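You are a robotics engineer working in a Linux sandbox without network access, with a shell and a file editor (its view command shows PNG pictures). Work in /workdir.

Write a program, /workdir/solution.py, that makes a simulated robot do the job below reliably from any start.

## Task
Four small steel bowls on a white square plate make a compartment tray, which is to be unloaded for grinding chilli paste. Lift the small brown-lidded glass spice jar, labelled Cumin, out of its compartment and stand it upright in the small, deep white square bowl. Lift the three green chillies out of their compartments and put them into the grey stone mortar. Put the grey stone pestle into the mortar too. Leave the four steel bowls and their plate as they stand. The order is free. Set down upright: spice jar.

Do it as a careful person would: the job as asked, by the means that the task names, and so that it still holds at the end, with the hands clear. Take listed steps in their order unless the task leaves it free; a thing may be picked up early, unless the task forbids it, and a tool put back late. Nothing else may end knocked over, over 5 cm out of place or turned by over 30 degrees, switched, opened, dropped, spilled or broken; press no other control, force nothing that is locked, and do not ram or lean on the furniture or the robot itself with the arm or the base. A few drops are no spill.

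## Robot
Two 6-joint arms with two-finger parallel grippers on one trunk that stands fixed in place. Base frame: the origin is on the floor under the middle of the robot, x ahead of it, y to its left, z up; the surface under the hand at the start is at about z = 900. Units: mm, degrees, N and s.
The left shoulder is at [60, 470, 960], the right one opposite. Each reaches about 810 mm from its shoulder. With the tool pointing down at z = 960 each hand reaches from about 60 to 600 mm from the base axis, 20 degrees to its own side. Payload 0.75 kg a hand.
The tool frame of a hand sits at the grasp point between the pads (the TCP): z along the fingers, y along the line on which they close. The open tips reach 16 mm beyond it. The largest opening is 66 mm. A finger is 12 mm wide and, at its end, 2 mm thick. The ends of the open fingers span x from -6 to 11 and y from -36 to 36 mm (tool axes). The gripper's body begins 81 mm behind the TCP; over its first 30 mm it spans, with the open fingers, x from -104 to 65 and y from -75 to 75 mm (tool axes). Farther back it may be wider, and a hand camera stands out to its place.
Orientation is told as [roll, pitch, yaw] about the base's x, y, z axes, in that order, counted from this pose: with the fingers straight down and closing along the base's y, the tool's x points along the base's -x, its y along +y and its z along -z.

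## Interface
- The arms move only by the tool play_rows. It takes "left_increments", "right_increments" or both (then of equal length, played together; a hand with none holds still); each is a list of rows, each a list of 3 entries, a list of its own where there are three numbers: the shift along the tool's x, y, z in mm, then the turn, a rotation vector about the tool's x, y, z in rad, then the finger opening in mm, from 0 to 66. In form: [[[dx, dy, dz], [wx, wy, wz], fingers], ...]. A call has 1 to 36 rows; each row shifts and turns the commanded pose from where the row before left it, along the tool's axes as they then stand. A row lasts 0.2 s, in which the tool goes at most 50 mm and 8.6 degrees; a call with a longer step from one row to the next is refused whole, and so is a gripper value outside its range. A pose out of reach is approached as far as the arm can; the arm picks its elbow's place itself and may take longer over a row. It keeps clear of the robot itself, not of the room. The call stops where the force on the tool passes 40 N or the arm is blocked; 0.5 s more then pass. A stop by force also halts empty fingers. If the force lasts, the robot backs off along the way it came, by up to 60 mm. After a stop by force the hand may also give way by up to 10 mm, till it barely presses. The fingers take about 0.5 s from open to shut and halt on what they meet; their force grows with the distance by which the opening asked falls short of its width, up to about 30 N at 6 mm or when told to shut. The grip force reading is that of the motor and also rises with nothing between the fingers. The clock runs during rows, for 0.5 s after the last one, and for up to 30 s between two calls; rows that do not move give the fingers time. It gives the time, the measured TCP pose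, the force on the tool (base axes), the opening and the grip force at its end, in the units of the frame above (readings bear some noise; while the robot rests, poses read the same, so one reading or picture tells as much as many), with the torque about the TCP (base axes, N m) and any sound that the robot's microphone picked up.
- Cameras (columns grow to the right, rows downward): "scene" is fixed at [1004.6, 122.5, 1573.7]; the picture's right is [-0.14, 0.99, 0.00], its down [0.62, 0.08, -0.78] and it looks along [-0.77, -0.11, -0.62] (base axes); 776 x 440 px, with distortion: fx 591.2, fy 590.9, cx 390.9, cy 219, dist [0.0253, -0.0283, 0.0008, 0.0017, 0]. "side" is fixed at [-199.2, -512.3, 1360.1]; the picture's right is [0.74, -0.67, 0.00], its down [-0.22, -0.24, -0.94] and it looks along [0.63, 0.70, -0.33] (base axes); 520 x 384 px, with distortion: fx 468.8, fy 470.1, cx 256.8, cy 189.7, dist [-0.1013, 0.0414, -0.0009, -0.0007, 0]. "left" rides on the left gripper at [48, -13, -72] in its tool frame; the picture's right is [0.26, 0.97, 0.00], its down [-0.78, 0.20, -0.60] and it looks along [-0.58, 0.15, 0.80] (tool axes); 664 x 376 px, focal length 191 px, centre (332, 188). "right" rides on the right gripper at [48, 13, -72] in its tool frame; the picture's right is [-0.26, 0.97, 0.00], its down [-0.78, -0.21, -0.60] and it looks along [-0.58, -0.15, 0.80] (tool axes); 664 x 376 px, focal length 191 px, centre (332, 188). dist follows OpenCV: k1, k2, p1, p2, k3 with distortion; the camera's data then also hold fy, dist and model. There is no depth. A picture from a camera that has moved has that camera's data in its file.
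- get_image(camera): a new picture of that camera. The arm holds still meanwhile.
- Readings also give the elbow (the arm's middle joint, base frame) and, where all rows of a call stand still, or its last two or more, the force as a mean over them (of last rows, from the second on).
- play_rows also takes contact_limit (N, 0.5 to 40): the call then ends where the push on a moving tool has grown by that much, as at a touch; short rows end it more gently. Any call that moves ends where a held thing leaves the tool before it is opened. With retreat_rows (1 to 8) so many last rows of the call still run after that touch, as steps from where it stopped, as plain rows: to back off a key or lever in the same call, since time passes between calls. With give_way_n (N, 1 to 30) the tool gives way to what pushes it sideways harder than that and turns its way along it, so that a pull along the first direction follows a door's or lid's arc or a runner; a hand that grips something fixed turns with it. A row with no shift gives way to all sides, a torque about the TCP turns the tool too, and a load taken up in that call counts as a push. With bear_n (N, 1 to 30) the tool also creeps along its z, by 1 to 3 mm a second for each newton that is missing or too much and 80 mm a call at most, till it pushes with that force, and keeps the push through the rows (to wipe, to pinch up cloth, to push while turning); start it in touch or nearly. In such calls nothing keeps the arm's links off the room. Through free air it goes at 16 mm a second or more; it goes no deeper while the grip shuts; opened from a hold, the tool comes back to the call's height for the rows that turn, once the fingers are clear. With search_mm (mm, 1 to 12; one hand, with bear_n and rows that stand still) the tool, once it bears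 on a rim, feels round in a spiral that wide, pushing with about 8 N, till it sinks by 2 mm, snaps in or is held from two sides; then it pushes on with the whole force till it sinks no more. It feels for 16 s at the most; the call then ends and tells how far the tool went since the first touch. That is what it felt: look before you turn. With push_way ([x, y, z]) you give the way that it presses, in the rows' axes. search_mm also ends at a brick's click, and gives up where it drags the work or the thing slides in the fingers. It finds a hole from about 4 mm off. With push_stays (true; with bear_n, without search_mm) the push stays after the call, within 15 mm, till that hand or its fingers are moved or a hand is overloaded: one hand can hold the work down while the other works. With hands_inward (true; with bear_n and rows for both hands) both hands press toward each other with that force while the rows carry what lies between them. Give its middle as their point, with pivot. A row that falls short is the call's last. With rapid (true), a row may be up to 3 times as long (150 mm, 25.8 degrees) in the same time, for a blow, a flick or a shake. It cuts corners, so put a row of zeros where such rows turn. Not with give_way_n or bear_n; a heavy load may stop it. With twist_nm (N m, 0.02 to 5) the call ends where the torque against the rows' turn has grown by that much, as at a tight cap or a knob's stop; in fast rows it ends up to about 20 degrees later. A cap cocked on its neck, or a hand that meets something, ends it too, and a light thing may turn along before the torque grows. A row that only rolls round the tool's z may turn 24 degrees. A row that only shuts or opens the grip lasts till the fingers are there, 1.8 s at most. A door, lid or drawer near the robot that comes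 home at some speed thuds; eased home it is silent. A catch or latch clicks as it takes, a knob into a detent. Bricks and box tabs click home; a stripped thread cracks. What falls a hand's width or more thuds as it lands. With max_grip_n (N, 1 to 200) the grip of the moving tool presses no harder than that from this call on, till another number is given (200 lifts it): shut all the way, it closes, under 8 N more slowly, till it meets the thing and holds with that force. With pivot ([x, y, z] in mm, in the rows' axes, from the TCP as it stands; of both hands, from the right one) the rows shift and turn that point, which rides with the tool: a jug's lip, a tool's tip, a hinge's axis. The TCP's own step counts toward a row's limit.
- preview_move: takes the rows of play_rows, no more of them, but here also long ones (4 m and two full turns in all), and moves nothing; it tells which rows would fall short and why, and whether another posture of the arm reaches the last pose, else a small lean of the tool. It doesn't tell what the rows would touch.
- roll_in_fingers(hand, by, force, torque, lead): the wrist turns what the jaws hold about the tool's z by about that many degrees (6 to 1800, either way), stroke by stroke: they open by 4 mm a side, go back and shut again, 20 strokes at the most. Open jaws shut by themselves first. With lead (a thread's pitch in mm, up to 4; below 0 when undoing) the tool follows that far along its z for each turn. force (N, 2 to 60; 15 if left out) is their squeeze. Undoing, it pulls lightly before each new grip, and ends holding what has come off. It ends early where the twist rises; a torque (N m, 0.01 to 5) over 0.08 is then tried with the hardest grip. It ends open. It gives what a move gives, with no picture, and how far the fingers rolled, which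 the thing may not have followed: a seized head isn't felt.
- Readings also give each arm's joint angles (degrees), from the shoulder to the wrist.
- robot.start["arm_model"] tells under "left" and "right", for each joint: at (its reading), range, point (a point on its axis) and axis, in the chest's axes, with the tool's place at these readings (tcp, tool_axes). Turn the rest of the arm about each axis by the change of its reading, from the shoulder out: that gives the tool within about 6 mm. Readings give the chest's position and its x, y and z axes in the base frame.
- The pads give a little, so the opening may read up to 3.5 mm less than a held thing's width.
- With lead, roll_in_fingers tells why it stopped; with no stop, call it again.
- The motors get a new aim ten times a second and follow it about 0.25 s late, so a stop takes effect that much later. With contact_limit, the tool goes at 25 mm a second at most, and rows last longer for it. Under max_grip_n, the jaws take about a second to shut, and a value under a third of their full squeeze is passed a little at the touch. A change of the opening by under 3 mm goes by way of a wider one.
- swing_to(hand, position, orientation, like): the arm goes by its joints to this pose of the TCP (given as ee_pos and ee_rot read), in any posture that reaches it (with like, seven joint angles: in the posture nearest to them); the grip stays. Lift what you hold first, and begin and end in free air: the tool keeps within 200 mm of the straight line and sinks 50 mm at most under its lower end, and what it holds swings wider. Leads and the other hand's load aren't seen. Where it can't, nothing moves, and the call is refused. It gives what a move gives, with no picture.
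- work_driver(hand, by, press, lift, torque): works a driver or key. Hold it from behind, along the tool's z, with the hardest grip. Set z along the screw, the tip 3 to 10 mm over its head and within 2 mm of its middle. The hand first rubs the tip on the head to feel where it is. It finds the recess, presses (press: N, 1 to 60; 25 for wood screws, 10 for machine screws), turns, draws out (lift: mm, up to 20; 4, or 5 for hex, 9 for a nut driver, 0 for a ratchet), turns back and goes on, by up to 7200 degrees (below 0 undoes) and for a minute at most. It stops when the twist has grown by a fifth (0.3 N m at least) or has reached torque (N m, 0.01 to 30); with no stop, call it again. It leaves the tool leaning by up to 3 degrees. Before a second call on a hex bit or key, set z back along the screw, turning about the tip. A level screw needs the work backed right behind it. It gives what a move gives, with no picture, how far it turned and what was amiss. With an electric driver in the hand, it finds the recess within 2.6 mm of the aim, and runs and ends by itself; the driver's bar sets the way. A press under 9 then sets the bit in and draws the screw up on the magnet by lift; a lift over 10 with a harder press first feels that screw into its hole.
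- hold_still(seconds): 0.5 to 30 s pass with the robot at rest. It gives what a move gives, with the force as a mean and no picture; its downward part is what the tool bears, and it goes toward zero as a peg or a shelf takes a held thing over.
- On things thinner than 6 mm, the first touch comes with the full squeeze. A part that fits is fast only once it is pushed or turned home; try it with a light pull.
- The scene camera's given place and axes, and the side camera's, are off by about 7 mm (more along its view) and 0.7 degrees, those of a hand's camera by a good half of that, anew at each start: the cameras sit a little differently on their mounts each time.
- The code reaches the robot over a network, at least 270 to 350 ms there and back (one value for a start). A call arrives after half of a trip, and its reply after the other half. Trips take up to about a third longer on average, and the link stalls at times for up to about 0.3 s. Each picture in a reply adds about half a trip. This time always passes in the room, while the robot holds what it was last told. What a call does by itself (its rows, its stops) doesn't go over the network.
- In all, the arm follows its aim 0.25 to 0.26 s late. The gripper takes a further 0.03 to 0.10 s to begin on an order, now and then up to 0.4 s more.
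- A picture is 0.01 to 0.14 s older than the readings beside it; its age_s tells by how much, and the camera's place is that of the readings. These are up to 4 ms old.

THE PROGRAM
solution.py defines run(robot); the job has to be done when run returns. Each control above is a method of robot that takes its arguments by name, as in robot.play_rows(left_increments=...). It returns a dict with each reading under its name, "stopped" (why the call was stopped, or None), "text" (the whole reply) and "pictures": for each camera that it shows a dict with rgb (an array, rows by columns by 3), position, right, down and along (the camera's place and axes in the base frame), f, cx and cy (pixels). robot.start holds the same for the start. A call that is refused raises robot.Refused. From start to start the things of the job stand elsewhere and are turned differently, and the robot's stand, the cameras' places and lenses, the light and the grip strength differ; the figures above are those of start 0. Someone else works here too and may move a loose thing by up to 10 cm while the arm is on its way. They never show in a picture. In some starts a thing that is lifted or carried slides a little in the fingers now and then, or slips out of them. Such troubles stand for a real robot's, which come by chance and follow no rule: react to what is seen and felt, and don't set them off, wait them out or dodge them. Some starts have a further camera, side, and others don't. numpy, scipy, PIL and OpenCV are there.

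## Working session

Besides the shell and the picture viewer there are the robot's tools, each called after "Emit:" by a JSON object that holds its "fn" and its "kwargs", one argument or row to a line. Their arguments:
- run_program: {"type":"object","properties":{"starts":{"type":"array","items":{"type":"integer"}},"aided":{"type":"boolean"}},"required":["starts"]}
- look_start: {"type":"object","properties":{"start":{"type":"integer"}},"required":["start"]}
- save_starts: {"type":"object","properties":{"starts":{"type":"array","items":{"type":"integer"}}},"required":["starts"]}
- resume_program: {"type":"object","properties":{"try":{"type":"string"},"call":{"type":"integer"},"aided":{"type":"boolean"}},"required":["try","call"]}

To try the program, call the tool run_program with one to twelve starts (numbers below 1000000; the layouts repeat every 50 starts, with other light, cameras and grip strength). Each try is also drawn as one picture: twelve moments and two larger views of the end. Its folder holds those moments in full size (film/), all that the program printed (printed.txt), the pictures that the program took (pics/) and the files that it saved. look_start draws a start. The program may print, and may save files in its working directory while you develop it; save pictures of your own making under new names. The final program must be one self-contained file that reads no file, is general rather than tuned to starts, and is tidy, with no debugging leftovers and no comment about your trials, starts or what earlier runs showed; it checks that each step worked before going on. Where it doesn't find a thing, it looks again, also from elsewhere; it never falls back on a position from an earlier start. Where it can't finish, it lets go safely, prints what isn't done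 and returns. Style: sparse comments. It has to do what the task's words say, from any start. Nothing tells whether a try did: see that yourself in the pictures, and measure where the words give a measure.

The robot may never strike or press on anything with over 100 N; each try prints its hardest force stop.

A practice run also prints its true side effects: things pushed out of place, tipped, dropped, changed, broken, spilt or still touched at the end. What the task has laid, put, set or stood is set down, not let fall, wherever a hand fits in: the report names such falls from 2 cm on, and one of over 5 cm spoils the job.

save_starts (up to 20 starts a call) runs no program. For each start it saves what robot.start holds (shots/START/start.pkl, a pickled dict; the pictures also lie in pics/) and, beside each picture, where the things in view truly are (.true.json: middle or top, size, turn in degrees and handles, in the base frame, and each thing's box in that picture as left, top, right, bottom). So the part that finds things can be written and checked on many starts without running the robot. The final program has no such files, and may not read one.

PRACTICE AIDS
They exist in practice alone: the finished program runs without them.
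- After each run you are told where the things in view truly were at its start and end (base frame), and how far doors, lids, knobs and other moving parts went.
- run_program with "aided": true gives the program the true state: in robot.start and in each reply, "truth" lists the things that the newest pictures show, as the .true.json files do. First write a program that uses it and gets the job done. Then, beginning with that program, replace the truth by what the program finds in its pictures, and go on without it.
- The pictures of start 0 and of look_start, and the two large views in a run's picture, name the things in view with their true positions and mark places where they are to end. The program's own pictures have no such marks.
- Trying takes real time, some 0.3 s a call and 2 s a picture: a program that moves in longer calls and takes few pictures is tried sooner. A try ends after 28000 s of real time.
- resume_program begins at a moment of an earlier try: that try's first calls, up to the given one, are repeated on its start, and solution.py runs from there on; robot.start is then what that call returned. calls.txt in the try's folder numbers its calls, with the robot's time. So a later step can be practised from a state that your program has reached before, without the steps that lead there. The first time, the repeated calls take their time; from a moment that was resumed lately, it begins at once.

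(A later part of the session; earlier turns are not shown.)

```bash
cd /workdir && cat src/f_job.py dev/stub.py dev/spy.py dev/h.py
```

```text
# ---------------------------------------------------------------- the job

COUNT = {"jar": 1, "chilli": 3, "pestle": 1}
SQUEEZE = {"jar": 22, "chilli": 11, "pestle": 200}
SURE = {"jar": 0.3, "chilli": 0.3, "pestle": 0.28, "mortar": 0.2, "bowl": 0.35}
PARKED = np.array([0, -20, 90, 0, 90, 0.0])
HEADROOM = COUNTER + 85

# Viewpoints of the left hand (point, distance, tilt, roll); the right hand mirrors them.
WALL_VIEWS = [((600, 350, 1130), 290, 65, -55), ((620, 200, 1150), 290, 75, 0), ((560, 150, 1100), 290, 60, 55)]
SURVEY_VIEWS = [((370, 300, 930), 400, 10, 55), ((470, 200, 930), 400, 20, 55), ((350, 60, 930), 400, 18, 30),
                ((500, 20, 930), 390, 24, 15), ((370, -110, 930), 400, 30, -45), ((420, 200, 930), 380, 12, -10)]
WIDER_VIEWS = [((280, 400, 910), 330, 0, 20), ((520, 420, 910), 330, 16, 0), ((620, 220, 910), 350, 24, -30),
               ((620, -40, 910), 360, 30, 0), ((440, 100, 910), 310, 0, -70), ((270, 100, 910), 330, 0, -20)]


class Job:
    def __init__(self, robot):
        self.robot = robot
        self.arms = [Arm(robot, "right"), Arm(robot, "left")]
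        self.eyes = {arm: Eye(arm) for arm in self.arms}
        self.containers, self.compartments, self.loose, self.placed = {}, [], [], []
        self.views = []

    def other(self, arm):
        return self.arms[1 - self.arms.index(arm)]

    def obstacles(self, *left_out):
        things = [*self.containers.values(), *self.compartments, *self.loose, *self.placed]
        return [thing for thing in things if thing not in left_out]

    def contents(self):
        return [thing for thing in self.placed if thing.kind != "jar"]

    def goals(self, arm, kind):
        return goals(arm, kind, self.containers[CONTAINER[kind]], self.contents())

    # moving and looking

    def travel(self, arm, q):
        """Move to a posture by a route that stays above everything on the counter."""
        spheres = hand_spheres(arm.side, OPEN)
        if arm.load is not None:
            spheres = np.r_[spheres, np.insert(arm.load.surface(), 3, 0.0, axis=1)]
        ends = [(joints, arm.forward(joints)[0][2]) for joints in (arm.joints, q)]
        for top in min(ends[0][1], ends[1][1]) + np.arange(0, 240, 15):
            route = [arm.shifted(joints, max(top - height, 0) * UP) for joints, height in ends]
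            positions, frames = map(np.array, zip(*map(arm.forward, np.linspace(*route, 16))))
            if clearance(spheres, positions, frames, self.obstacles(), HEADROOM).min() > 20:
                break
        other = self.other(arm)
        mine = np.concatenate([arm.body(joints) for joints in (*np.linspace(*route, 10), q)])
        theirs = other.body(other.joints)
        if (norm(mine[:, None, :3] - theirs[:, :3]) - mine[:, 3:] - theirs[:, 3]).min() < 35:
            self.stand_aside(other)
        arm.move(*route, q)

    def stand_aside(self, arm):
        if arm.load is None:
            arm.move(arm.raised(arm.joints, max(1130 - arm.pose[0][2], 0)), PARKED)
        else:
            position, frame = arm.pose
            frame = rot("z", 10 * arm.side - arm.joints[0]) @ frame
            aside = arm.inverse(arm.shoulder + 480 * heading(10 * arm.side) + 190 * UP, frame)[0]
            arm.move(arm.shifted(arm.joints, max(1150 - position[2], 0) * UP), aside)

    def view(self, arm):
        return View(self.eyes[arm], self.other(arm))

    def look(self, arm, point, distance, tilt, roll=0):
        self.travel(arm, self.eyes[arm].aimed_at(point, distance, tilt, roll))
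        return self.view(arm)

    def tour(self, viewpoints):
        views = []
        for arm in self.arms:
            if norm(self.other(arm).joints - PARKED) > 15:
                self.stand_aside(self.other(arm))
            arm.grip = OPEN
            views += [self.look(arm, (x, -arm.side * y, z), distance, tilt, -arm.side * roll)
                      for (x, y, z), distance, tilt, roll in viewpoints]
        return views

    def watch(self, arm, container):
        q = self.eyes[arm].aimed_at(container.centre + 75 * UP, 350, 38)
        if np.abs(q - arm.joints).max() > 4 or arm.grip < OPEN:
            arm.grip = OPEN
            self.travel(arm, q)

    # taking stock

    def calibrate(self):
        room = room_frame(self.robot.start["pictures"]["scene"])
        views = self.tour(WALL_VIEWS + SURVEY_VIEWS)
        for eye in self.eyes.values():
            own = [view for view in views if view.eye is eye]
            eye.calibrate_mount(own)
            eye.calibrate_joints(own, room)
            eye.calibrate_colour(own[len(WALL_VIEWS):])
            self.views += own[len(WALL_VIEWS):]
        for view in self.views:
            view.place()
        align(self.arms, [thing for kind in ("bowl", "mortar", "pestle", "jar")
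                          for thing, score in find(kind, self.views)[:1] if score > 0.7 * SURE[kind]], self.views)
        for view in self.views:
            view.place()

    def read_views(self):
        """Sort what the views show into loose and placed things; returns the kinds that are short."""
        self.containers = {kind: thing for kind in ("bowl", "mortar")
                           for thing, score in find(kind, self.views)[:1] if score > SURE[kind]}
        self.loose, self.placed = [], []
        missing = [kind for kind in ("bowl", "mortar") if kind not in self.containers]
        for kind, count in COUNT.items():
            container = self.containers.get(CONTAINER[kind])
            fits = [fit for fit in find(kind, self.views, count) if fit[1] > SURE[kind]]
            if container is not None and kind != "jar":
                fits += [fit for fit in find_inside(kind, container, self.views) if fit[1] > 0.6 * SURE[kind]]
            things = [thing for thing, _ in separate(fits)[:count]]
            for thing in things:
                (self.placed if container is not None and is_placed(thing, container) else self.loose).append(thing)
            if len(things) < count:
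                missing.append(kind)
        return missing

    def take_stock(self):
        if self.views:
            self.views = self.tour(SURVEY_VIEWS)
        else:
            self.calibrate()
        if self.read_views():
            self.views += self.tour(WIDER_VIEWS)
            self.read_views()
        if not self.compartments:
            self.compartments = [Thing("compartment", [*thing.centre[:2], COUNTER]) for thing in self.loose
                                 if thing.kind != "pestle" and thing.centre[2] > COUNTER + 35]

    def next_thing(self):
        """The jar stands in the chillies' way, and the pestle goes on top of them."""
        def rank(thing):
            free_tip = min([other.distance(thing.point(-50)[None])[0] for other in self.loose
                            if other is not thing] + [20])
            return list(COUNT).index(thing.kind), -free_tip
        return min((thing for thing in self.loose if CONTAINER[thing.kind] in self.containers), key=rank, default=None)

    # picking

    def choose_grasp(self, thing, *left_out):
        obstacles = self.obstacles(thing, *left_out, *self.contents())
        plans = [(*plan_pick(arm, thing, self.goals(arm, thing.kind), obstacles), arm) for arm in self.arms]
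        cost, station, q, arm = min(plans, key=lambda plan: plan[0])
        if not np.isfinite(cost):
            raise Setback(f"no hand can take the {thing.kind} as it lies")
        return arm, station, q

    def pick(self, known):
        kind = known.kind
        arm, station, q = self.choose_grasp(known)
        self.watch(self.other(arm), self.containers[CONTAINER[kind]])
        arm.grip = OPEN
        views = [self.look(arm, known.centre, 270, 36), self.look(arm, known.centre, 260, 0, q[5])]
        thing, score = fit_either_way(known, views, 6 * FREEDOM[kind], 5.0)
        if score < SURE[kind]:
            raise Setback(f"the {kind} is not where it was seen")
        arm, station, q = self.choose_grasp(thing, known)
        self.watch(self.other(arm), self.containers[CONTAINER[kind]])
        position, frame = arm.forward(q)
        reach = position - thing.point(station)
        arm.grip = gape(kind, station)
        self.travel(arm, arm.shifted(q, -80 * frame[:, 2]))
        for back in (40 if kind == "jar" else 26, 0):
            views = views[:2] + [self.view(arm)]
            thing = refine(thing, views + views[-1:], 3 * FREEDOM[kind])[0]
            if judge(thing, views[-1])[0] < 0.7 * SURE[kind]:
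                raise Setback(f"the {kind} has moved")
            q = arm.inverse(thing.point(station) + reach, frame)[0]
            arm.move(arm.shifted(q, -back * frame[:, 2]), step=16)
        arm.settle(q)
        arm.set_grip(0, max_grip_n=SQUEEZE[kind])
        if not 0.3 < arm.opening / thing.shape.width_at(station) < 1.5:
            raise Setback(f"the fingers missed the {kind}")
        self.loose.remove(known)
        arm.take(thing)
        arm.move(arm.shifted(q, 70 * UP), step=18)
        self.check_load(arm, [self.view(arm)])
        return arm

    def check_load(self, arm, views):
        """Make sure that the load is still held, and see how it sits in the fingers now."""
        if arm.opening < 2.5:
            raise Setback(f"the {arm.load.kind} has slipped from the fingers")
        position, frame = arm.pose
        thing = arm.load.moved(position, frame)
        turns = (frame * [2, 12, 3]).T
        swings = np.cross(np.radians(turns), thing.centre - position - frame @ PINCH[thing.kind])
        ways = np.zeros((8, 8))
        ways[:3, :3], ways[3:6, :6], ways[6:, 6:] = (frame * [5, 2, 3]).T, np.c_[swings, turns], 3 * np.eye(2)
        seen, score = refine(thing, views, ways[FREEDOM[thing.kind] > 0], loyalty=0.005)
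        if score > SURE[thing.kind]:
            arm.take(seen)

    # placing

    def stands_still(self, container, view):
        seen = refine(container, [view], 6 * STANDING, 5.0)[0]
        return judge(seen, view)[0] > SURE[container.kind] and norm(seen.centre - container.centre) < 12

    def find_again(self, arm, container):
        self.stand_aside(self.other(arm))
        views = []
        for shifts in ([(0, 0, 50), (-60, 30, 50), (60, -30, 50)], [(0, 110, 50), (0, -110, 50)]):
            views += [self.look(arm, container.centre + shift, 360, 16) for shift in shifts]
            for thing, score in find(container.kind, views)[:1]:
                if score > SURE[container.kind]:
                    self.containers[thing.kind] = thing
                    self.placed = [other.moved(thing.centre - container.centre, np.eye(3))
                                   if CONTAINER[other.kind] == thing.kind else other for other in self.placed]
                    return
        raise Setback(f"the {container.kind} is not to be seen")

    def deliver(self, arm):
        kind, helper = arm.load.kind, self.other(arm)
        checked = False
        for _ in range(8):
            container = self.containers[CONTAINER[kind]]
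            q = plan_place(arm, self.goals(arm, kind), self.obstacles(*self.contents()))
            if q is None:
                raise Setback(f"the {arm.name} hand cannot bring the {kind} into the {container.kind}")
            depth = COUNTER + container.shape.high - arm.load.moved(*arm.forward(q)).surface()[:, 2].min()
            if checked:
                arm.move(arm.shifted(q, (depth + 12) * UP), step=18)
                return self.set_down(arm, q)
            self.watch(helper, container)
            self.travel(arm, arm.shifted(q, (depth + 35) * UP))
            overview = self.view(helper)
            self.check_load(arm, [self.view(arm), overview])
            checked = self.stands_still(container, overview)
            if not checked:
                self.find_again(helper, container)
        raise Setback(f"the {container.kind} does not stay in place")

    def set_down(self, arm, q):
        arm.move(arm.shifted(q, 30 * UP), q, step=13, free=False)
        thing = arm.load.moved(*arm.pose)
        self.release(arm)
        self.placed.append(thing)

    def release(self, arm):
        arm.load = None
        arm.set_grip(arm.opening + 14, wait=4)
        back = arm.shifted(arm.joints, -32 * arm.pose[1][:, 2])
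        arm.move(back, arm.shifted(back, 70 * UP), step=20)

    def carry_out(self):
        for _ in range(5):
            try:
                self.take_stock()
                if self.next_thing() is None:
                    break
                while (thing := self.next_thing()) is not None:
                    self.deliver(self.pick(thing))
            except Setback as trouble:
                print(trouble)
                for arm in self.arms:
                    if arm.grip < OPEN or arm.pose[0][2] < 1080:
                        self.release(arm)
        for arm in self.arms:
            self.stand_aside(arm)


def run(robot):
    Job(robot).carry_out()
import glob
for n in sorted(glob.glob('/workdir/src/*.py'))+['/workdir/dev/spy.py']:
    exec(compile(open(n).read(),n,'exec'))
# development-only logging wrapped round the real code
import pickle,time,traceback,sys
np.set_printoptions(suppress=True,linewidth=200,precision=1)
_K={'spice jar':'jar','square bowl':'bowl','chilli':'chilli','mortar':'mortar','pestle':'pestle'}
_S=dict(truth=[],clock=0,views=[],moves=[],events=[],depth=0)
_LOG=open('log.txt','w')
def _P(*a): print('%4d'%_S['clock'],*a,file=_LOG,flush=True)
def _t(t):
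    c=t.centre; s='%s(%d,%d,%d)'%(t.kind,*c.round())
    if t.kind in COUNT: s+=' az%d el%d'%(np.degrees(np.arctan2(t.axis[1],t.axis[0])),np.degrees(np.arcsin(np.clip(t.axis[2],-1,1))))
    T=[u for u in _S['truth'] if _K.get(u['name'])==t.kind]
    if T:
        u=min(T,key=lambda u:norm(u['centre']-c)); e=c-u['centre']
        if t.kind not in COUNT: e[2]=0
        s+=' err[%d,%d,%d]'%tuple(e.round())
        if t.kind in COUNT: s+=' y%d t%d z%d-%d'%(u['yaw'],u['tilt'],*u['foot_top_z'])
    return s
def _wrap(owner,name,after=None,before=None):
    f=owner[name] if isinstance(owner,dict) else getattr(owner,name)
    def g(*a,**k):
        caller=sys._getframe(1).f_code.co_name
        if before: before(*a)
        t0=time.process_time(); r=f(*a,**k); _S['dt']=time.process_time()-t0; _S['caller']=caller
        if after: after(r,*a)
        return r
    owner.__setitem__(name,g) if isinstance(owner,dict) else setattr(owner,name,g)
def _state(t): return (t.kind,t.centre,t.frame,t.bend)
def _ev(name,thing,views,**k): _S['events'].append(dict(name=name,thing=thing and _state(thing),views=[v.id for v in views],clock=_S['clock'],**k))
def _view(r,v,*a): v.id=len(_S['views']); v.truth=_S['last']; v.clock=_S['clock']; _S['views'].append(v)
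_wrap(View,'__init__',_view)
G=globals()
_wrap(G,'find',lambda r,k,v,*a:_P('  find',k,'%.1fs'%_S['dt'],*['\n         %.2f %s'%(s,_t(t)) for t,s in r[:COUNT.get(k,1)+1]]))
_wrap(G,'find_inside',lambda r,k,m,v,*a:(_ev('inside',m,v,kind=k),_P('  inside',k,'%.1fs'%_S['dt'],*['\n         %.2f %s'%(s,_t(t)) for t,s in r[:4] if s>.08])))
def _refine(r,t,views,*a):
    if _S['caller'] not in('fit_either_way','align','find_inside','find'):
        _ev(_S['caller'],t,views,out=_state(r[0])); _P('   ',_S['caller'],'v%d'%views[-1].id,'%.2f'%r[1],_t(r[0]),*['%.2f/%.1f'%judge(r[0],v) for v in list(dict.fromkeys(views))[-3:]])
_wrap(G,'refine',_refine)
_wrap(G,'fit_either_way',lambda r,t,views,*a:_S['caller']!='find' and (_ev('inspect',t,views,out=_state(r[0])),_P('    inspect v%d %.2f'%(views[-1].id,r[1]),_t(r[0]),*['%.2f/%.1f'%judge(r[0],v) for v in views])))
_wrap(G,'plan_pick',lambda r,a,t,*_:np.isfinite(r[0]) and _P('    plan',a.name,'%.1f'%r[0],r[1],r[2].round(),'%.1fs'%_S['dt']))
_wrap(G,'plan_place',lambda q,a,*_:_P('    place',None) if q is None else _P('    place',q.round(),a.forward(q)[0],_t(a.load.moved(*a.forward(q))).split(' err')[0]))
_wrap(G,'align',lambda r,arms,*_:[_P(a.name,a.offset,a.drift) for a in arms])
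_wrap(Job,'read_views',lambda r,j:(_ev('stock',None,j.views),_P('STOCK missing',r,'loose',[t.kind for t in j.loose],'placed',[t.kind for t in j.placed])))
_wrap(Job,'pick',before=lambda j,t,*a:_P('PICK',_t(t)))
_wrap(Job,'release',before=lambda j,a,*_:_P('  release at',a.pose[0]))
_wrap(Arm,'set_grip',lambda r,a,*_:_P('    grip',a.grip,'->',a.opening,a.pose[0]))
def _move(r,a,*w):
    _S['moves'].append(dict(h=a.name,w=w,q=a.joints,cmd=a.command,read=a.read_pose,rq=a.read_joints,play=a.play,trim=a.trim,caller=_S['caller']))
    if _S['caller'] not in('travel','stand_aside'): _P('      move',_S['caller'],'miss',a.pose[0]-a.forward(w[-1])[0],'g',a.opening)
_wrap(Arm,'move',_move)
_wrap(Setback,'__init__',lambda r,s,*a:_P('SETBACK',*a))
class _Robot:
    def __init__(s,r): s.r=r; s.start=r.start; s.Refused=r.Refused
    def get_image(s,**k):
        r=s.r.get_image(**k); T=_S['last']=r.get('truth',[])
        _S['truth']=T+[u for u in _S['truth'] if u['name'] not in [t['name'] for t in T] or (u['name']=='chilli' and all(t['name']!='chilli' or norm(np.subtract(t['centre'],u['centre']))>60 for t in T) and u['foot_top_z'][1]<965)]
        return {'pictures':r['pictures']}
    def __getattr__(s,n):
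        def f(**k):
            r=dict(getattr(s.r,n)(**k)); _S['clock']=r.get('clock',0); r.pop('truth',0)
            x=[k for k in r if 'sound' in k or 'heard' in k]
            if r['stopped'] or x: _P('REPLY',r['stopped'],[(k,r[k]) for k in x],r['left_grip_width'],r['right_grip_width'],r['left_ee_pos'],r['right_ee_pos'])
            return r
        return f
_run=run
def run(robot):
    try: _run(_Robot(robot))
    except Exception: _P(traceback.format_exc()); raise
    finally:
        V=_S['views']; E={v.eye.arm.name:v.eye for v in V}
        pickle.dump(dict(start={k:v for k,v in robot.start.items()},events=_S['events'],moves=_S['moves'],
            eyes={h:dict(shift=e.shift,skew=e.skew,cast=e.cast,white=e.white,offset=e.arm.offset,drift=e.arm.drift) for h,e in E.items()},
            views=[dict({k:x for k,x in v.__dict__.items() if k not in('eye','cues')},h=v.eye.arm.name) for v in V]),open('log.pkl','wb'))
        _P('END cpu %.0f'%time.process_time())
import sys,pickle,json,time,types,glob,os
for n in sorted(glob.glob('/workdir/src/*.py')): exec(compile(open(n).read(),n,'exec'))
np.set_printoptions(suppress=True,linewidth=200,precision=1)
KIND={'spice jar':'jar','square bowl':'bowl','chilli':'chilli','mortar':'mortar','pestle':'pestle'}
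def things(T):
    out=[]
    for t in T:
        k=KIND.get(t['name'])
        if k in('chilli','pestle'): out.append(Thing(k,t['centre'],frame_along(heading(t['yaw']))))
        elif k=='jar': out.append(Thing(k,np.add(t['centre'],[0,0,1.5])))
        elif k: out.append(Thing(k,t['centre'][:2]+[900],rot('z',t['yaw'])))
    return out
def survey_data(s):
    log,st=pickle.load(open(f'/workdir/runs/007_start{s}/log.pkl','rb'))
    rb=types.SimpleNamespace(start=st); A={h:Arm(rb,h) for h in('right','left')}; E={h:Eye(A[h]) for h in A}
    V=[];T={}
    for e in log:
        for t in e['truth']: T[t['name'],tuple(np.round(np.array(t['centre'])/30+.37))]=t
        h=e['cam']
        if h not in A: continue
        a=A[h]; a.read_joints=e['q'][h]; a.read_pose=a.forward(a.read_joints); a.opening=e['g'][h]
        rb.get_image=lambda camera:dict(pictures={h:e['pic']})
        o=A['left' if h=='right' else 'right']; o.read_joints=e['q'][o.name]; v=View(E[h],o); v.tag=e['tag']; V.append(v)
    return A,E,V,things(T.values())
def draw(v,W,col=(255,0,255),im=None,sc=1):
    if im is None: im=cv2.resize(v.picture['rgb'][:,:,::-1],None,fx=sc,fy=sc,interpolation=cv2.INTER_CUBIC)
    for t in W:
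        for cue,pr in PROBES[t.kind].items():
            P=silhouette(t.varied(np.zeros((1,8))),pr,v.position)[0][0]
            for u in (v.project(P)+.5)*sc-.5:
                if abs(u).max()<3000: cv2.circle(im,tuple(u.round().astype(int).tolist()),1,col,-1)
    return im
def sheet(f,ims,n=3):
    ims=list(ims)
    while len(ims)%n: ims.append(ims[0]*0)
    cv2.imwrite(f,np.vstack([np.hstack(ims[i:i+n]) for i in range(0,len(ims),n)]))

def err(t,W):
    u=min((w for w in W if w.kind==t.kind),key=lambda w:norm(w.centre-t.centre))
    a=np.degrees(np.arccos(np.clip(abs(t.frame[:,0]@u.frame[:,0]) if t.kind=='bowl' else t.axis@u.axis,-1,1)))
    return '%d,%d,%d/%d'%(*(t.centre-u.centre).round(),round(a))
```

Emit:
{"fn": "run_program", "kwargs": {
  "starts": [0,1],
  "aided": true
}}

```text
start 0: the program crashed; ended at 188 s after 75 calls; force stops 2, the hardest at 40 N; side effects: chilli was let fall 2 cm into its place; picture: runs/008_start0/film.png
truly, at the start (base frame, mm): spice jar middle [403.0, -73.0, 957.0], turned -90.0 degrees; square bowl middle [326.0, 71.0, 929.0], turned 1.0 degrees; chilli middle [403.0, -167.0, 949.0], turned -90.0 degrees; mortar middle [521.0, 117.0, 945.0], turned -89.0 degrees; chilli middle [497.0, -73.0, 949.0], turned -90.0 degrees; chilli middle [497.0, -167.0, 949.0], turned -90.0 degrees; pestle middle [371.0, 267.0, 919.0], turned 107.0 degrees; lid middle [403.0, -73.0, 1001.0], turned -90.0 degrees; small steel bowl middle [403.0, -167.0, 921.0], turned -90.0 degrees; small steel bowl middle [403.0, -73.0, 921.0], turned -90.0 degrees; square plate middle [450.0, -120.0, 908.0], turned -90.0 degrees; small steel bowl middle [497.0, -167.0, 921.0], turned -90.0 degrees; small steel bowl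 middle [497.0, -73.0, 921.0], turned -90.0 degrees; chilli paste bowl middle [585.0, 297.0, 918.0], turned -90.0 degrees
truly, at the end (base frame, mm): spice jar middle [324.0, 74.0, 953.0], turned -88.0 degrees; square bowl middle [326.0, 71.0, 929.0], turned 1.0 degrees; chilli middle [403.0, -167.0, 949.0], turned -90.0 degrees; mortar middle [521.0, 117.0, 945.0], turned -89.0 degrees; chilli middle [498.0, -75.0, 946.0], turned -91.0 degrees; chilli middle [478.0, -166.0, 945.0], turned -93.0 degrees; pestle middle [371.0, 267.0, 919.0], turned 107.0 degrees; small steel bowl middle [497.0, -73.0, 921.0], turned -90.0 degrees; square plate middle [450.0, -120.0, 908.0], turned -90.0 degrees; small steel bowl middle [497.0, -167.0, 921.0], turned -90.0 degrees; small steel bowl middle [403.0, -73.0, 921.0], turned -90.0 degrees; small steel bowl middle [403.0, -167.0, 921.0], turned -90.0 degrees; lid middle [324.0, 74.0, 997.0], turned -88.0 degrees; socket switch middle [532.0, -680.0, 1109.0], turned to 8.0 degrees (shut -8.0, open 8.0); steel tumbler middle [694.0, -287.0, 953.0], turned -90.0 degrees; mixer plug middle [610.0, -673.0, 1110.0], turned 180.0 degrees
truly, parts that move: socket switch turns from -8 (shut) to 8 (open) degrees: 8 at the start, 8 to 8 on the way, 8 at the end; top right counter unit drawer slides from 0 (shut) to 475 (open) mm: 0 at the start, 0 to 0 on the way, 0 at the end
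f_job.py", line 186, in pick
    arm.move(arm.shifted(q, 70 * UP), step=18)
    ~~~~~~~~^^^^^^^^^^^^^^^^^^^^^^^^^^^^^^^^^^
  File "/workdir/dev/spy.py", line 23, in g
    t0=time.process_time(); r=f(*a,**k); _S['dt']=time.process_time()-t0; _S['caller']=caller
                              ~^^^^^^^^
  File "/workdir/src/b_arm.py", line 145, in move
    self.play_rows(rows + [[[0, 0, 0], [0, 0, 0], self.grip]], **options)
    ~~~~~~~~~~~~~~^^^^^^^^^^^^^^^^^^^^^^^^^^^^^^^^^^^^^^^^^^^^^^^^^^^^^^^
  File "/workdir/src/b_arm.py", line 124, in play_rows
    raise Setback(f"the {self.name} arm stopped: {reply['stopped']}")
<run_path>.Setback: the left arm stopped: stopped in row 5 (left hand): the force on the tool passed its limit at 40 N (the readings are from after the stop); the commanded pose is now the measured one

During handling of the above exception, another exception occurred:

Traceback (most recent call last):
  File "/workdir/dev/spy.py", line 66, in run
    try: _run(_Robot(robot))
         ~~~~^^^^^^^^^^^^^^^
  File "/workdir/src/f_job.py", line 274, in run
    Job(robot).carry_out()
    ~~~~~~~~~~~~~~~~~~~~^^
  File "/workdir/src/f_job.py", line 268, in carry_out
    self.release(arm)
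    ~~~~~~~~~~~~^^^^^
  File "/workdir/dev/spy.py", line 23, in g
    t0=time.process_time(); r=f(*a,**k); _S['dt']=time.process_time()-t0; _S['caller']=caller
                              ~^^^^^^^^
  File "/workdir/src/f_job.py", line 254, in release
    arm.move(back, arm.shifted(back, 70 * UP), step=20)
    ~~~~~~~~^^^^^^^^^^^^^^^^^^^^^^^^^^^^^^^^^^^^^^^^^^^
  File "/workdir/dev/spy.py", line 23, in g
    t0=time.process_time(); r=f(*a,**k); _S['dt']=time.process_time()-t0; _S['caller']=caller
                              ~^^^^^^^^
  File "/workdir/src/b_arm.py", line 145, in move
    self.play_rows(rows + [[[0, 0, 0], [0, 0, 0], self.grip]], **options)
    ~~~~~~~~~~~~~~^^^^^^^^^^^^^^^^^^^^^^^^^^^^^^^^^^^^^^^^^^^^^^^^^^^^^^^
  File "/workdir/src/b_arm.py", line 124, in play_rows
    raise Setback(f"the {self.name} arm stopped: {reply['stopped']}")
<run_path>.Setback: the left arm stopped: stopped in row 4 (left hand): the force on the tool passed its limit at 40 N (the readings are from after the stop); the commanded pose is now the measured one

start 1: the program ran to its end; ended at 866 s after 335 calls; force stops 0; side effects: chilli was let fall 3 cm into its place; picture: runs/008_start1/film.png
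truly, at the start (base frame, mm): spice jar middle [403.0, -123.0, 957.0], turned -90.0 degrees; square bowl middle [310.0, 94.0, 929.0], turned 87.0 degrees; chilli middle [403.0, -217.0, 949.0], turned -90.0 degrees; mortar middle [504.0, 59.0, 945.0], turned 160.0 degrees; chilli middle [497.0, -123.0, 949.0], turned -90.0 degrees; chilli middle [497.0, -217.0, 949.0], turned -90.0 degrees; pestle middle [382.0, 271.0, 919.0], turned 61.0 degrees; lid middle [403.0, -123.0, 1001.0], turned -90.0 degrees; small steel bowl middle [403.0, -217.0, 921.0], turned -90.0 degrees; small steel bowl middle [403.0, -123.0, 921.0], turned -90.0 degrees; square plate middle [450.0, -170.0, 908.0], turned -90.0 degrees; small steel bowl middle [497.0, -217.0, 921.0], turned -90.0 degrees; small steel bowl middle [497.0, -123.0, 921.0], turned -90.0 degrees; measuring jug middle [650.0, 585.0, 972.0], turned -110.0 degrees; chilli paste bowl middle [585.0, 247.0, 918.0], turned -90.0 degrees
truly, at the end (base frame, mm): spice jar middle [293.0, 117.0, 955.0], turned -87.0 degrees; square bowl middle [304.0, 101.0, 929.0], turned 88.0 degrees; chilli middle [519.0, 69.0, 976.0], turned -21.0 degrees; mortar middle [504.0, 59.0, 945.0], turned 160.0 degrees; chilli middle [511.0, 93.0, 975.0], turned -166.0 degrees; chilli middle [524.0, 111.0, 995.0], turned -141.0 degrees; pestle middle [520.0, 47.0, 983.0], turned 157.0 degrees; socket switch middle [532.0, -730.0, 1109.0], turned to 8.0 degrees (shut -8.0, open 8.0); peeled garlic clove middle [560.0, -478.0, 908.0]; garlic bowl middle [570.0, -480.0, 912.0], turned -90.0 degrees; peeled garlic clove middle [580.0, -481.0, 908.0]; mixer plug middle [610.0, -723.0, 1110.0], turned -180.0 degrees; small steel bowl middle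 [403.0, -217.0, 921.0], turned -90.0 degrees; measuring jug middle [650.0, 585.0, 972.0], turned -110.0 degrees; small steel bowl middle [499.0, -219.0, 921.0], turned -90.0 degrees; lid middle [300.0, 109.0, 998.0], turned -87.0 degrees
truly, parts that move: socket switch turns from -8 (shut) to 8 (open) degrees: 8 at the start, 8 to 8 on the way, 8 at the end; top left counter unit drawer slides from 0 (shut) to 475 (open) mm: 0 at the start, 0 to 0 on the way, 0 at the end
the chilli has moved
the chilli has moved
no hand can take the chilli as it lies
```

```bash
cd /workdir; cat runs/008_start0/log.txt | head -120 | grep -v '^  File\|^    [a-z~]*[(~]'
```

```text
  81   find bowl 0.7s 
         0.43 bowl(315,59,900) err[-11,-12,0] 
         0.19 bowl(655,314,900) err[329,243,0]
  81   find mortar 0.6s 
         0.39 mortar(513,105,900) err[-8,-12,0] 
         0.09 mortar(481,-97,900) err[-40,-214,0]
  81   find pestle 0.9s 
         0.46 pestle(361,257,921) az106 el2 err[-10,-10,2] y107 t0 z900-939 
         0.25 pestle(332,-121,917) az86 el1 err[-39,-388,-2] y107 t0 z900-939
  81   find jar 1.0s 
         0.27 jar(392,-76,965) az-4 el74 err[-11,-3,8] y-90 t0 z907-1007 
         0.19 jar(221,200,915) az41 el69 err[-182,273,-42] y-90 t0 z907-1007
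  81 right [ 0.  -0.2  0.1 -0.  -0.4  1.1] [-5.  -4.6 -2.9]
  81 left [ 1.1  1.4 -1.8 -4.2  3.5 -1.7] [4.8 4.5 0.5]
  81   find bowl 0.3s 
         0.75 bowl(321,63,900) err[-5,-8,0] 
         0.24 bowl(648,313,900) err[322,242,0]
  81   find mortar 0.4s 
         0.45 mortar(517,109,900) err[-4,-8,0] 
         0.10 mortar(379,-81,900) err[-142,-198,0]
  81   find jar 1.1s 
         0.58 jar(397,-81,958) az-8 el88 err[-6,-8,1] y-90 t0 z907-1007 
         0.21 jar(233,194,893) az98 el71 err[-170,267,-64] y-90 t0 z907-1007
  81   find chilli 2.8s 
         0.77 chilli(495,-84,942) az-89 el3 err[-2,-11,-7] y-90 t1 z938-961 
         0.70 chilli(496,-170,945) az-93 el6 err[-1,-3,-4] y-90 t1 z939-958 
         0.53 chilli(402,-170,945) az-93 el9 err[-1,-3,-4] y-90 t0 z939-959
  81   inside chilli 1.1s
  81   find pestle 0.9s 
         0.69 pestle(366,262,921) az106 el1 err[-5,-5,2] y107 t0 z900-939
  81   inside pestle 0.4s 
         0.10 pestle(517,67,993) az97 el-41 err[146,-200,74] y107 t0 z900-939
  81 STOCK missing [] loose ['jar', 'chilli', 'chilli', 'chilli', 'pestle'] placed []
  81 PICK jar(397,-81,958) az-8 el88 err[-6,-8,1] y-90 t0 z907-1007
  81     plan right 4.5 12 [ 49.   8. 113.   0.   5.   1.] 0.0s
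  81     plan left 4.4 12 [-59.  31.  76.  -0.  23.  -1.] 0.0s
 106     inspect v19 0.69 jar(401,-87,957) az126 el77 err[-2,-14,0] y-90 t0 z907-1007 0.84/1.0 0.82/1.0
 106     plan right 6.2 12 [ 49.   8. 111.  -0.  11. -15.] 0.1s
 106     plan left 7.1 12 [-59.  32.  74.   0.  24.   2.] 0.0s
 117     pick v20 0.56 jar(396,-81,955) az61 el88 err[-7,-8,-2] y-90 t0 z907-1007 0.75/1.0 0.66/1.0 0.62/1.0
 120       move pick miss [ 0.3 -0.6 -1.9] g 66.3
 120     pick v21 0.42 jar(396,-82,956) az0 el88 err[-7,-9,-1] y-90 t0 z907-1007 0.74/1.0 0.65/1.0 0.36/1.0
 123       move pick miss [-0.6  0.4  0.5] g 66.3
 125     grip 0.0 -> 43.0 [395.6 -81.1 972.6]
 127       move pick miss [-0.3 -0.1 -7.7] g 43.1
 127     check_load v22 0.51 jar(405,-71,1022) az107 el81 err[2,6,2] y-92 t7 z967-1073 0.63/0.9
 127     place [63. 22. 94. -0. 13.  0.] [321.1  57.1 963.9] jar(328,71,953) az-12 el83
 132     check_load v23 0.38 jar(331,71,1049) az2 el82 err[3,4,5] y-87 t6 z991-1097 0.59/0.9 -0.27/0.4
 132     stands_still v23 0.46 bowl(321,62,900) err[-5,-9,0] 0.86/0.9
 132     place [63. 21. 96. -1.  9.  1.] [320.4  56.3 963.1] jar(328,71,953) az-12 el83
 135       move deliver miss [-0.3  0.6  0.5] g 43.1
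 138       move set_down miss [-1.   1.9  6. ] g 43.0
 138   release at [319.4  58.1 969.2]
 141     grip 57.0 -> 56.8 [318.8  58.  968. ]
 144       move release miss [-0.4 -0.3 -3.6] g 56.8
 144 PICK chilli(495,-84,942) az-89 el3 err[-2,-11,-7] y-90 t1 z938-961
 144     plan right 45.2 -10 [ 47.  49.  34. -13.  88. -45.] 0.5s
 144     plan left 51.1 5 [-48.  54.  35. -19.  52.  52.] 0.6s
 156     inspect v26 0.76 chilli(493,-81,943) az-89 el3 err[-4,-8,-6] y-90 t1 z938-961 0.88/1.0 0.92/1.0
 156     plan right 51.0 -10 [ 47.  44.  44. -13.  80. -44.] 0.4s
 156     plan left 46.2 5 [-48.  52.  38. -19.  51.  53.] 0.3s
 172     pick v27 0.83 chilli(490,-79,946) az-89 el5 err[-7,-6,-3] y-90 t1 z938-961 0.88/1.0 0.87/1.0 0.93/1.0
 176       move pick miss [-0.6 -0.5 -1.4] g 36.1
 176     pick v28 0.71 chilli(490,-83,945) az-89 el6 err[-7,-10,-4] y-90 t1 z938-961 0.73/1.0 0.65/1.0 0.85/1.0
 179       move pick miss [-0.2  0.2 -1.3] g 36.1
 182     grip 0.0 -> 15.8 [487.6 -87.3 956.4]
 184 REPLY stopped in row 5 (left hand): the force on the tool passed its limit at 40 N (the readings are from after the stop); the commanded pose is now the measured one [] 15.7 65.7 [484.8, -95.6, 984.8] [359.2, -474.2, 1179.6]
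 184 SETBACK the left arm stopped: stopped in row 5 (left hand): the force on the tool passed its limit at 40 N (the readings are from after the stop); the commanded pose is now the measured one
 184   release at [487.3 -87.9 977.2]
 186     grip 29.7 -> 29.8 [487.  -87.8 977.1]
 187 REPLY stopped in row 4 (left hand): the force on the tool passed its limit at 40 N (the readings are from after the stop); the commanded pose is now the measured one [] 29.8 65.7 [483.1, -91.0, 983.8] [358.4, -474.2, 1179.6]
 187 SETBACK the left arm stopped: stopped in row 4 (left hand): the force on the tool passed its limit at 40 N (the readings are from after the stop); the commanded pose is now the measured one
 187 Traceback (most recent call last):
    self.deliver(self.pick(thing))
                 ~~~~~~~~~^^^^^^^
    t0=time.process_time(); r=f(*a,**k); _S['dt']=time.process_time()-t0; _S['caller']=caller
                              ~^^^^^^^^
    arm.move(arm.shifted(q, 70 * UP), step=18)
    t0=time.process_time(); r=f(*a,**k); _S['dt']=time.process_time()-t0; _S['caller']=caller
                              ~^^^^^^^^
    self.play_rows(rows + [[[0, 0, 0], [0, 0, 0], self.grip]], **options)
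    raise Setback(f"the {self.name} arm stopped: {reply['stopped']}")
<run_path>.Setback: the left arm stopped: stopped in row 5 (left hand): the force on the tool passed its limit at 40 N (the readings are from after the stop); the commanded pose is now the measured one

During handling of the above exception, another exception occurred:

Traceback (most recent call last):
<run_path>.Setback: the left arm stopped: stopped in row 4 (left hand): the force on the tool passed its limit at 40 N (the readings are from after the stop); the commanded pose is now the measured one
```

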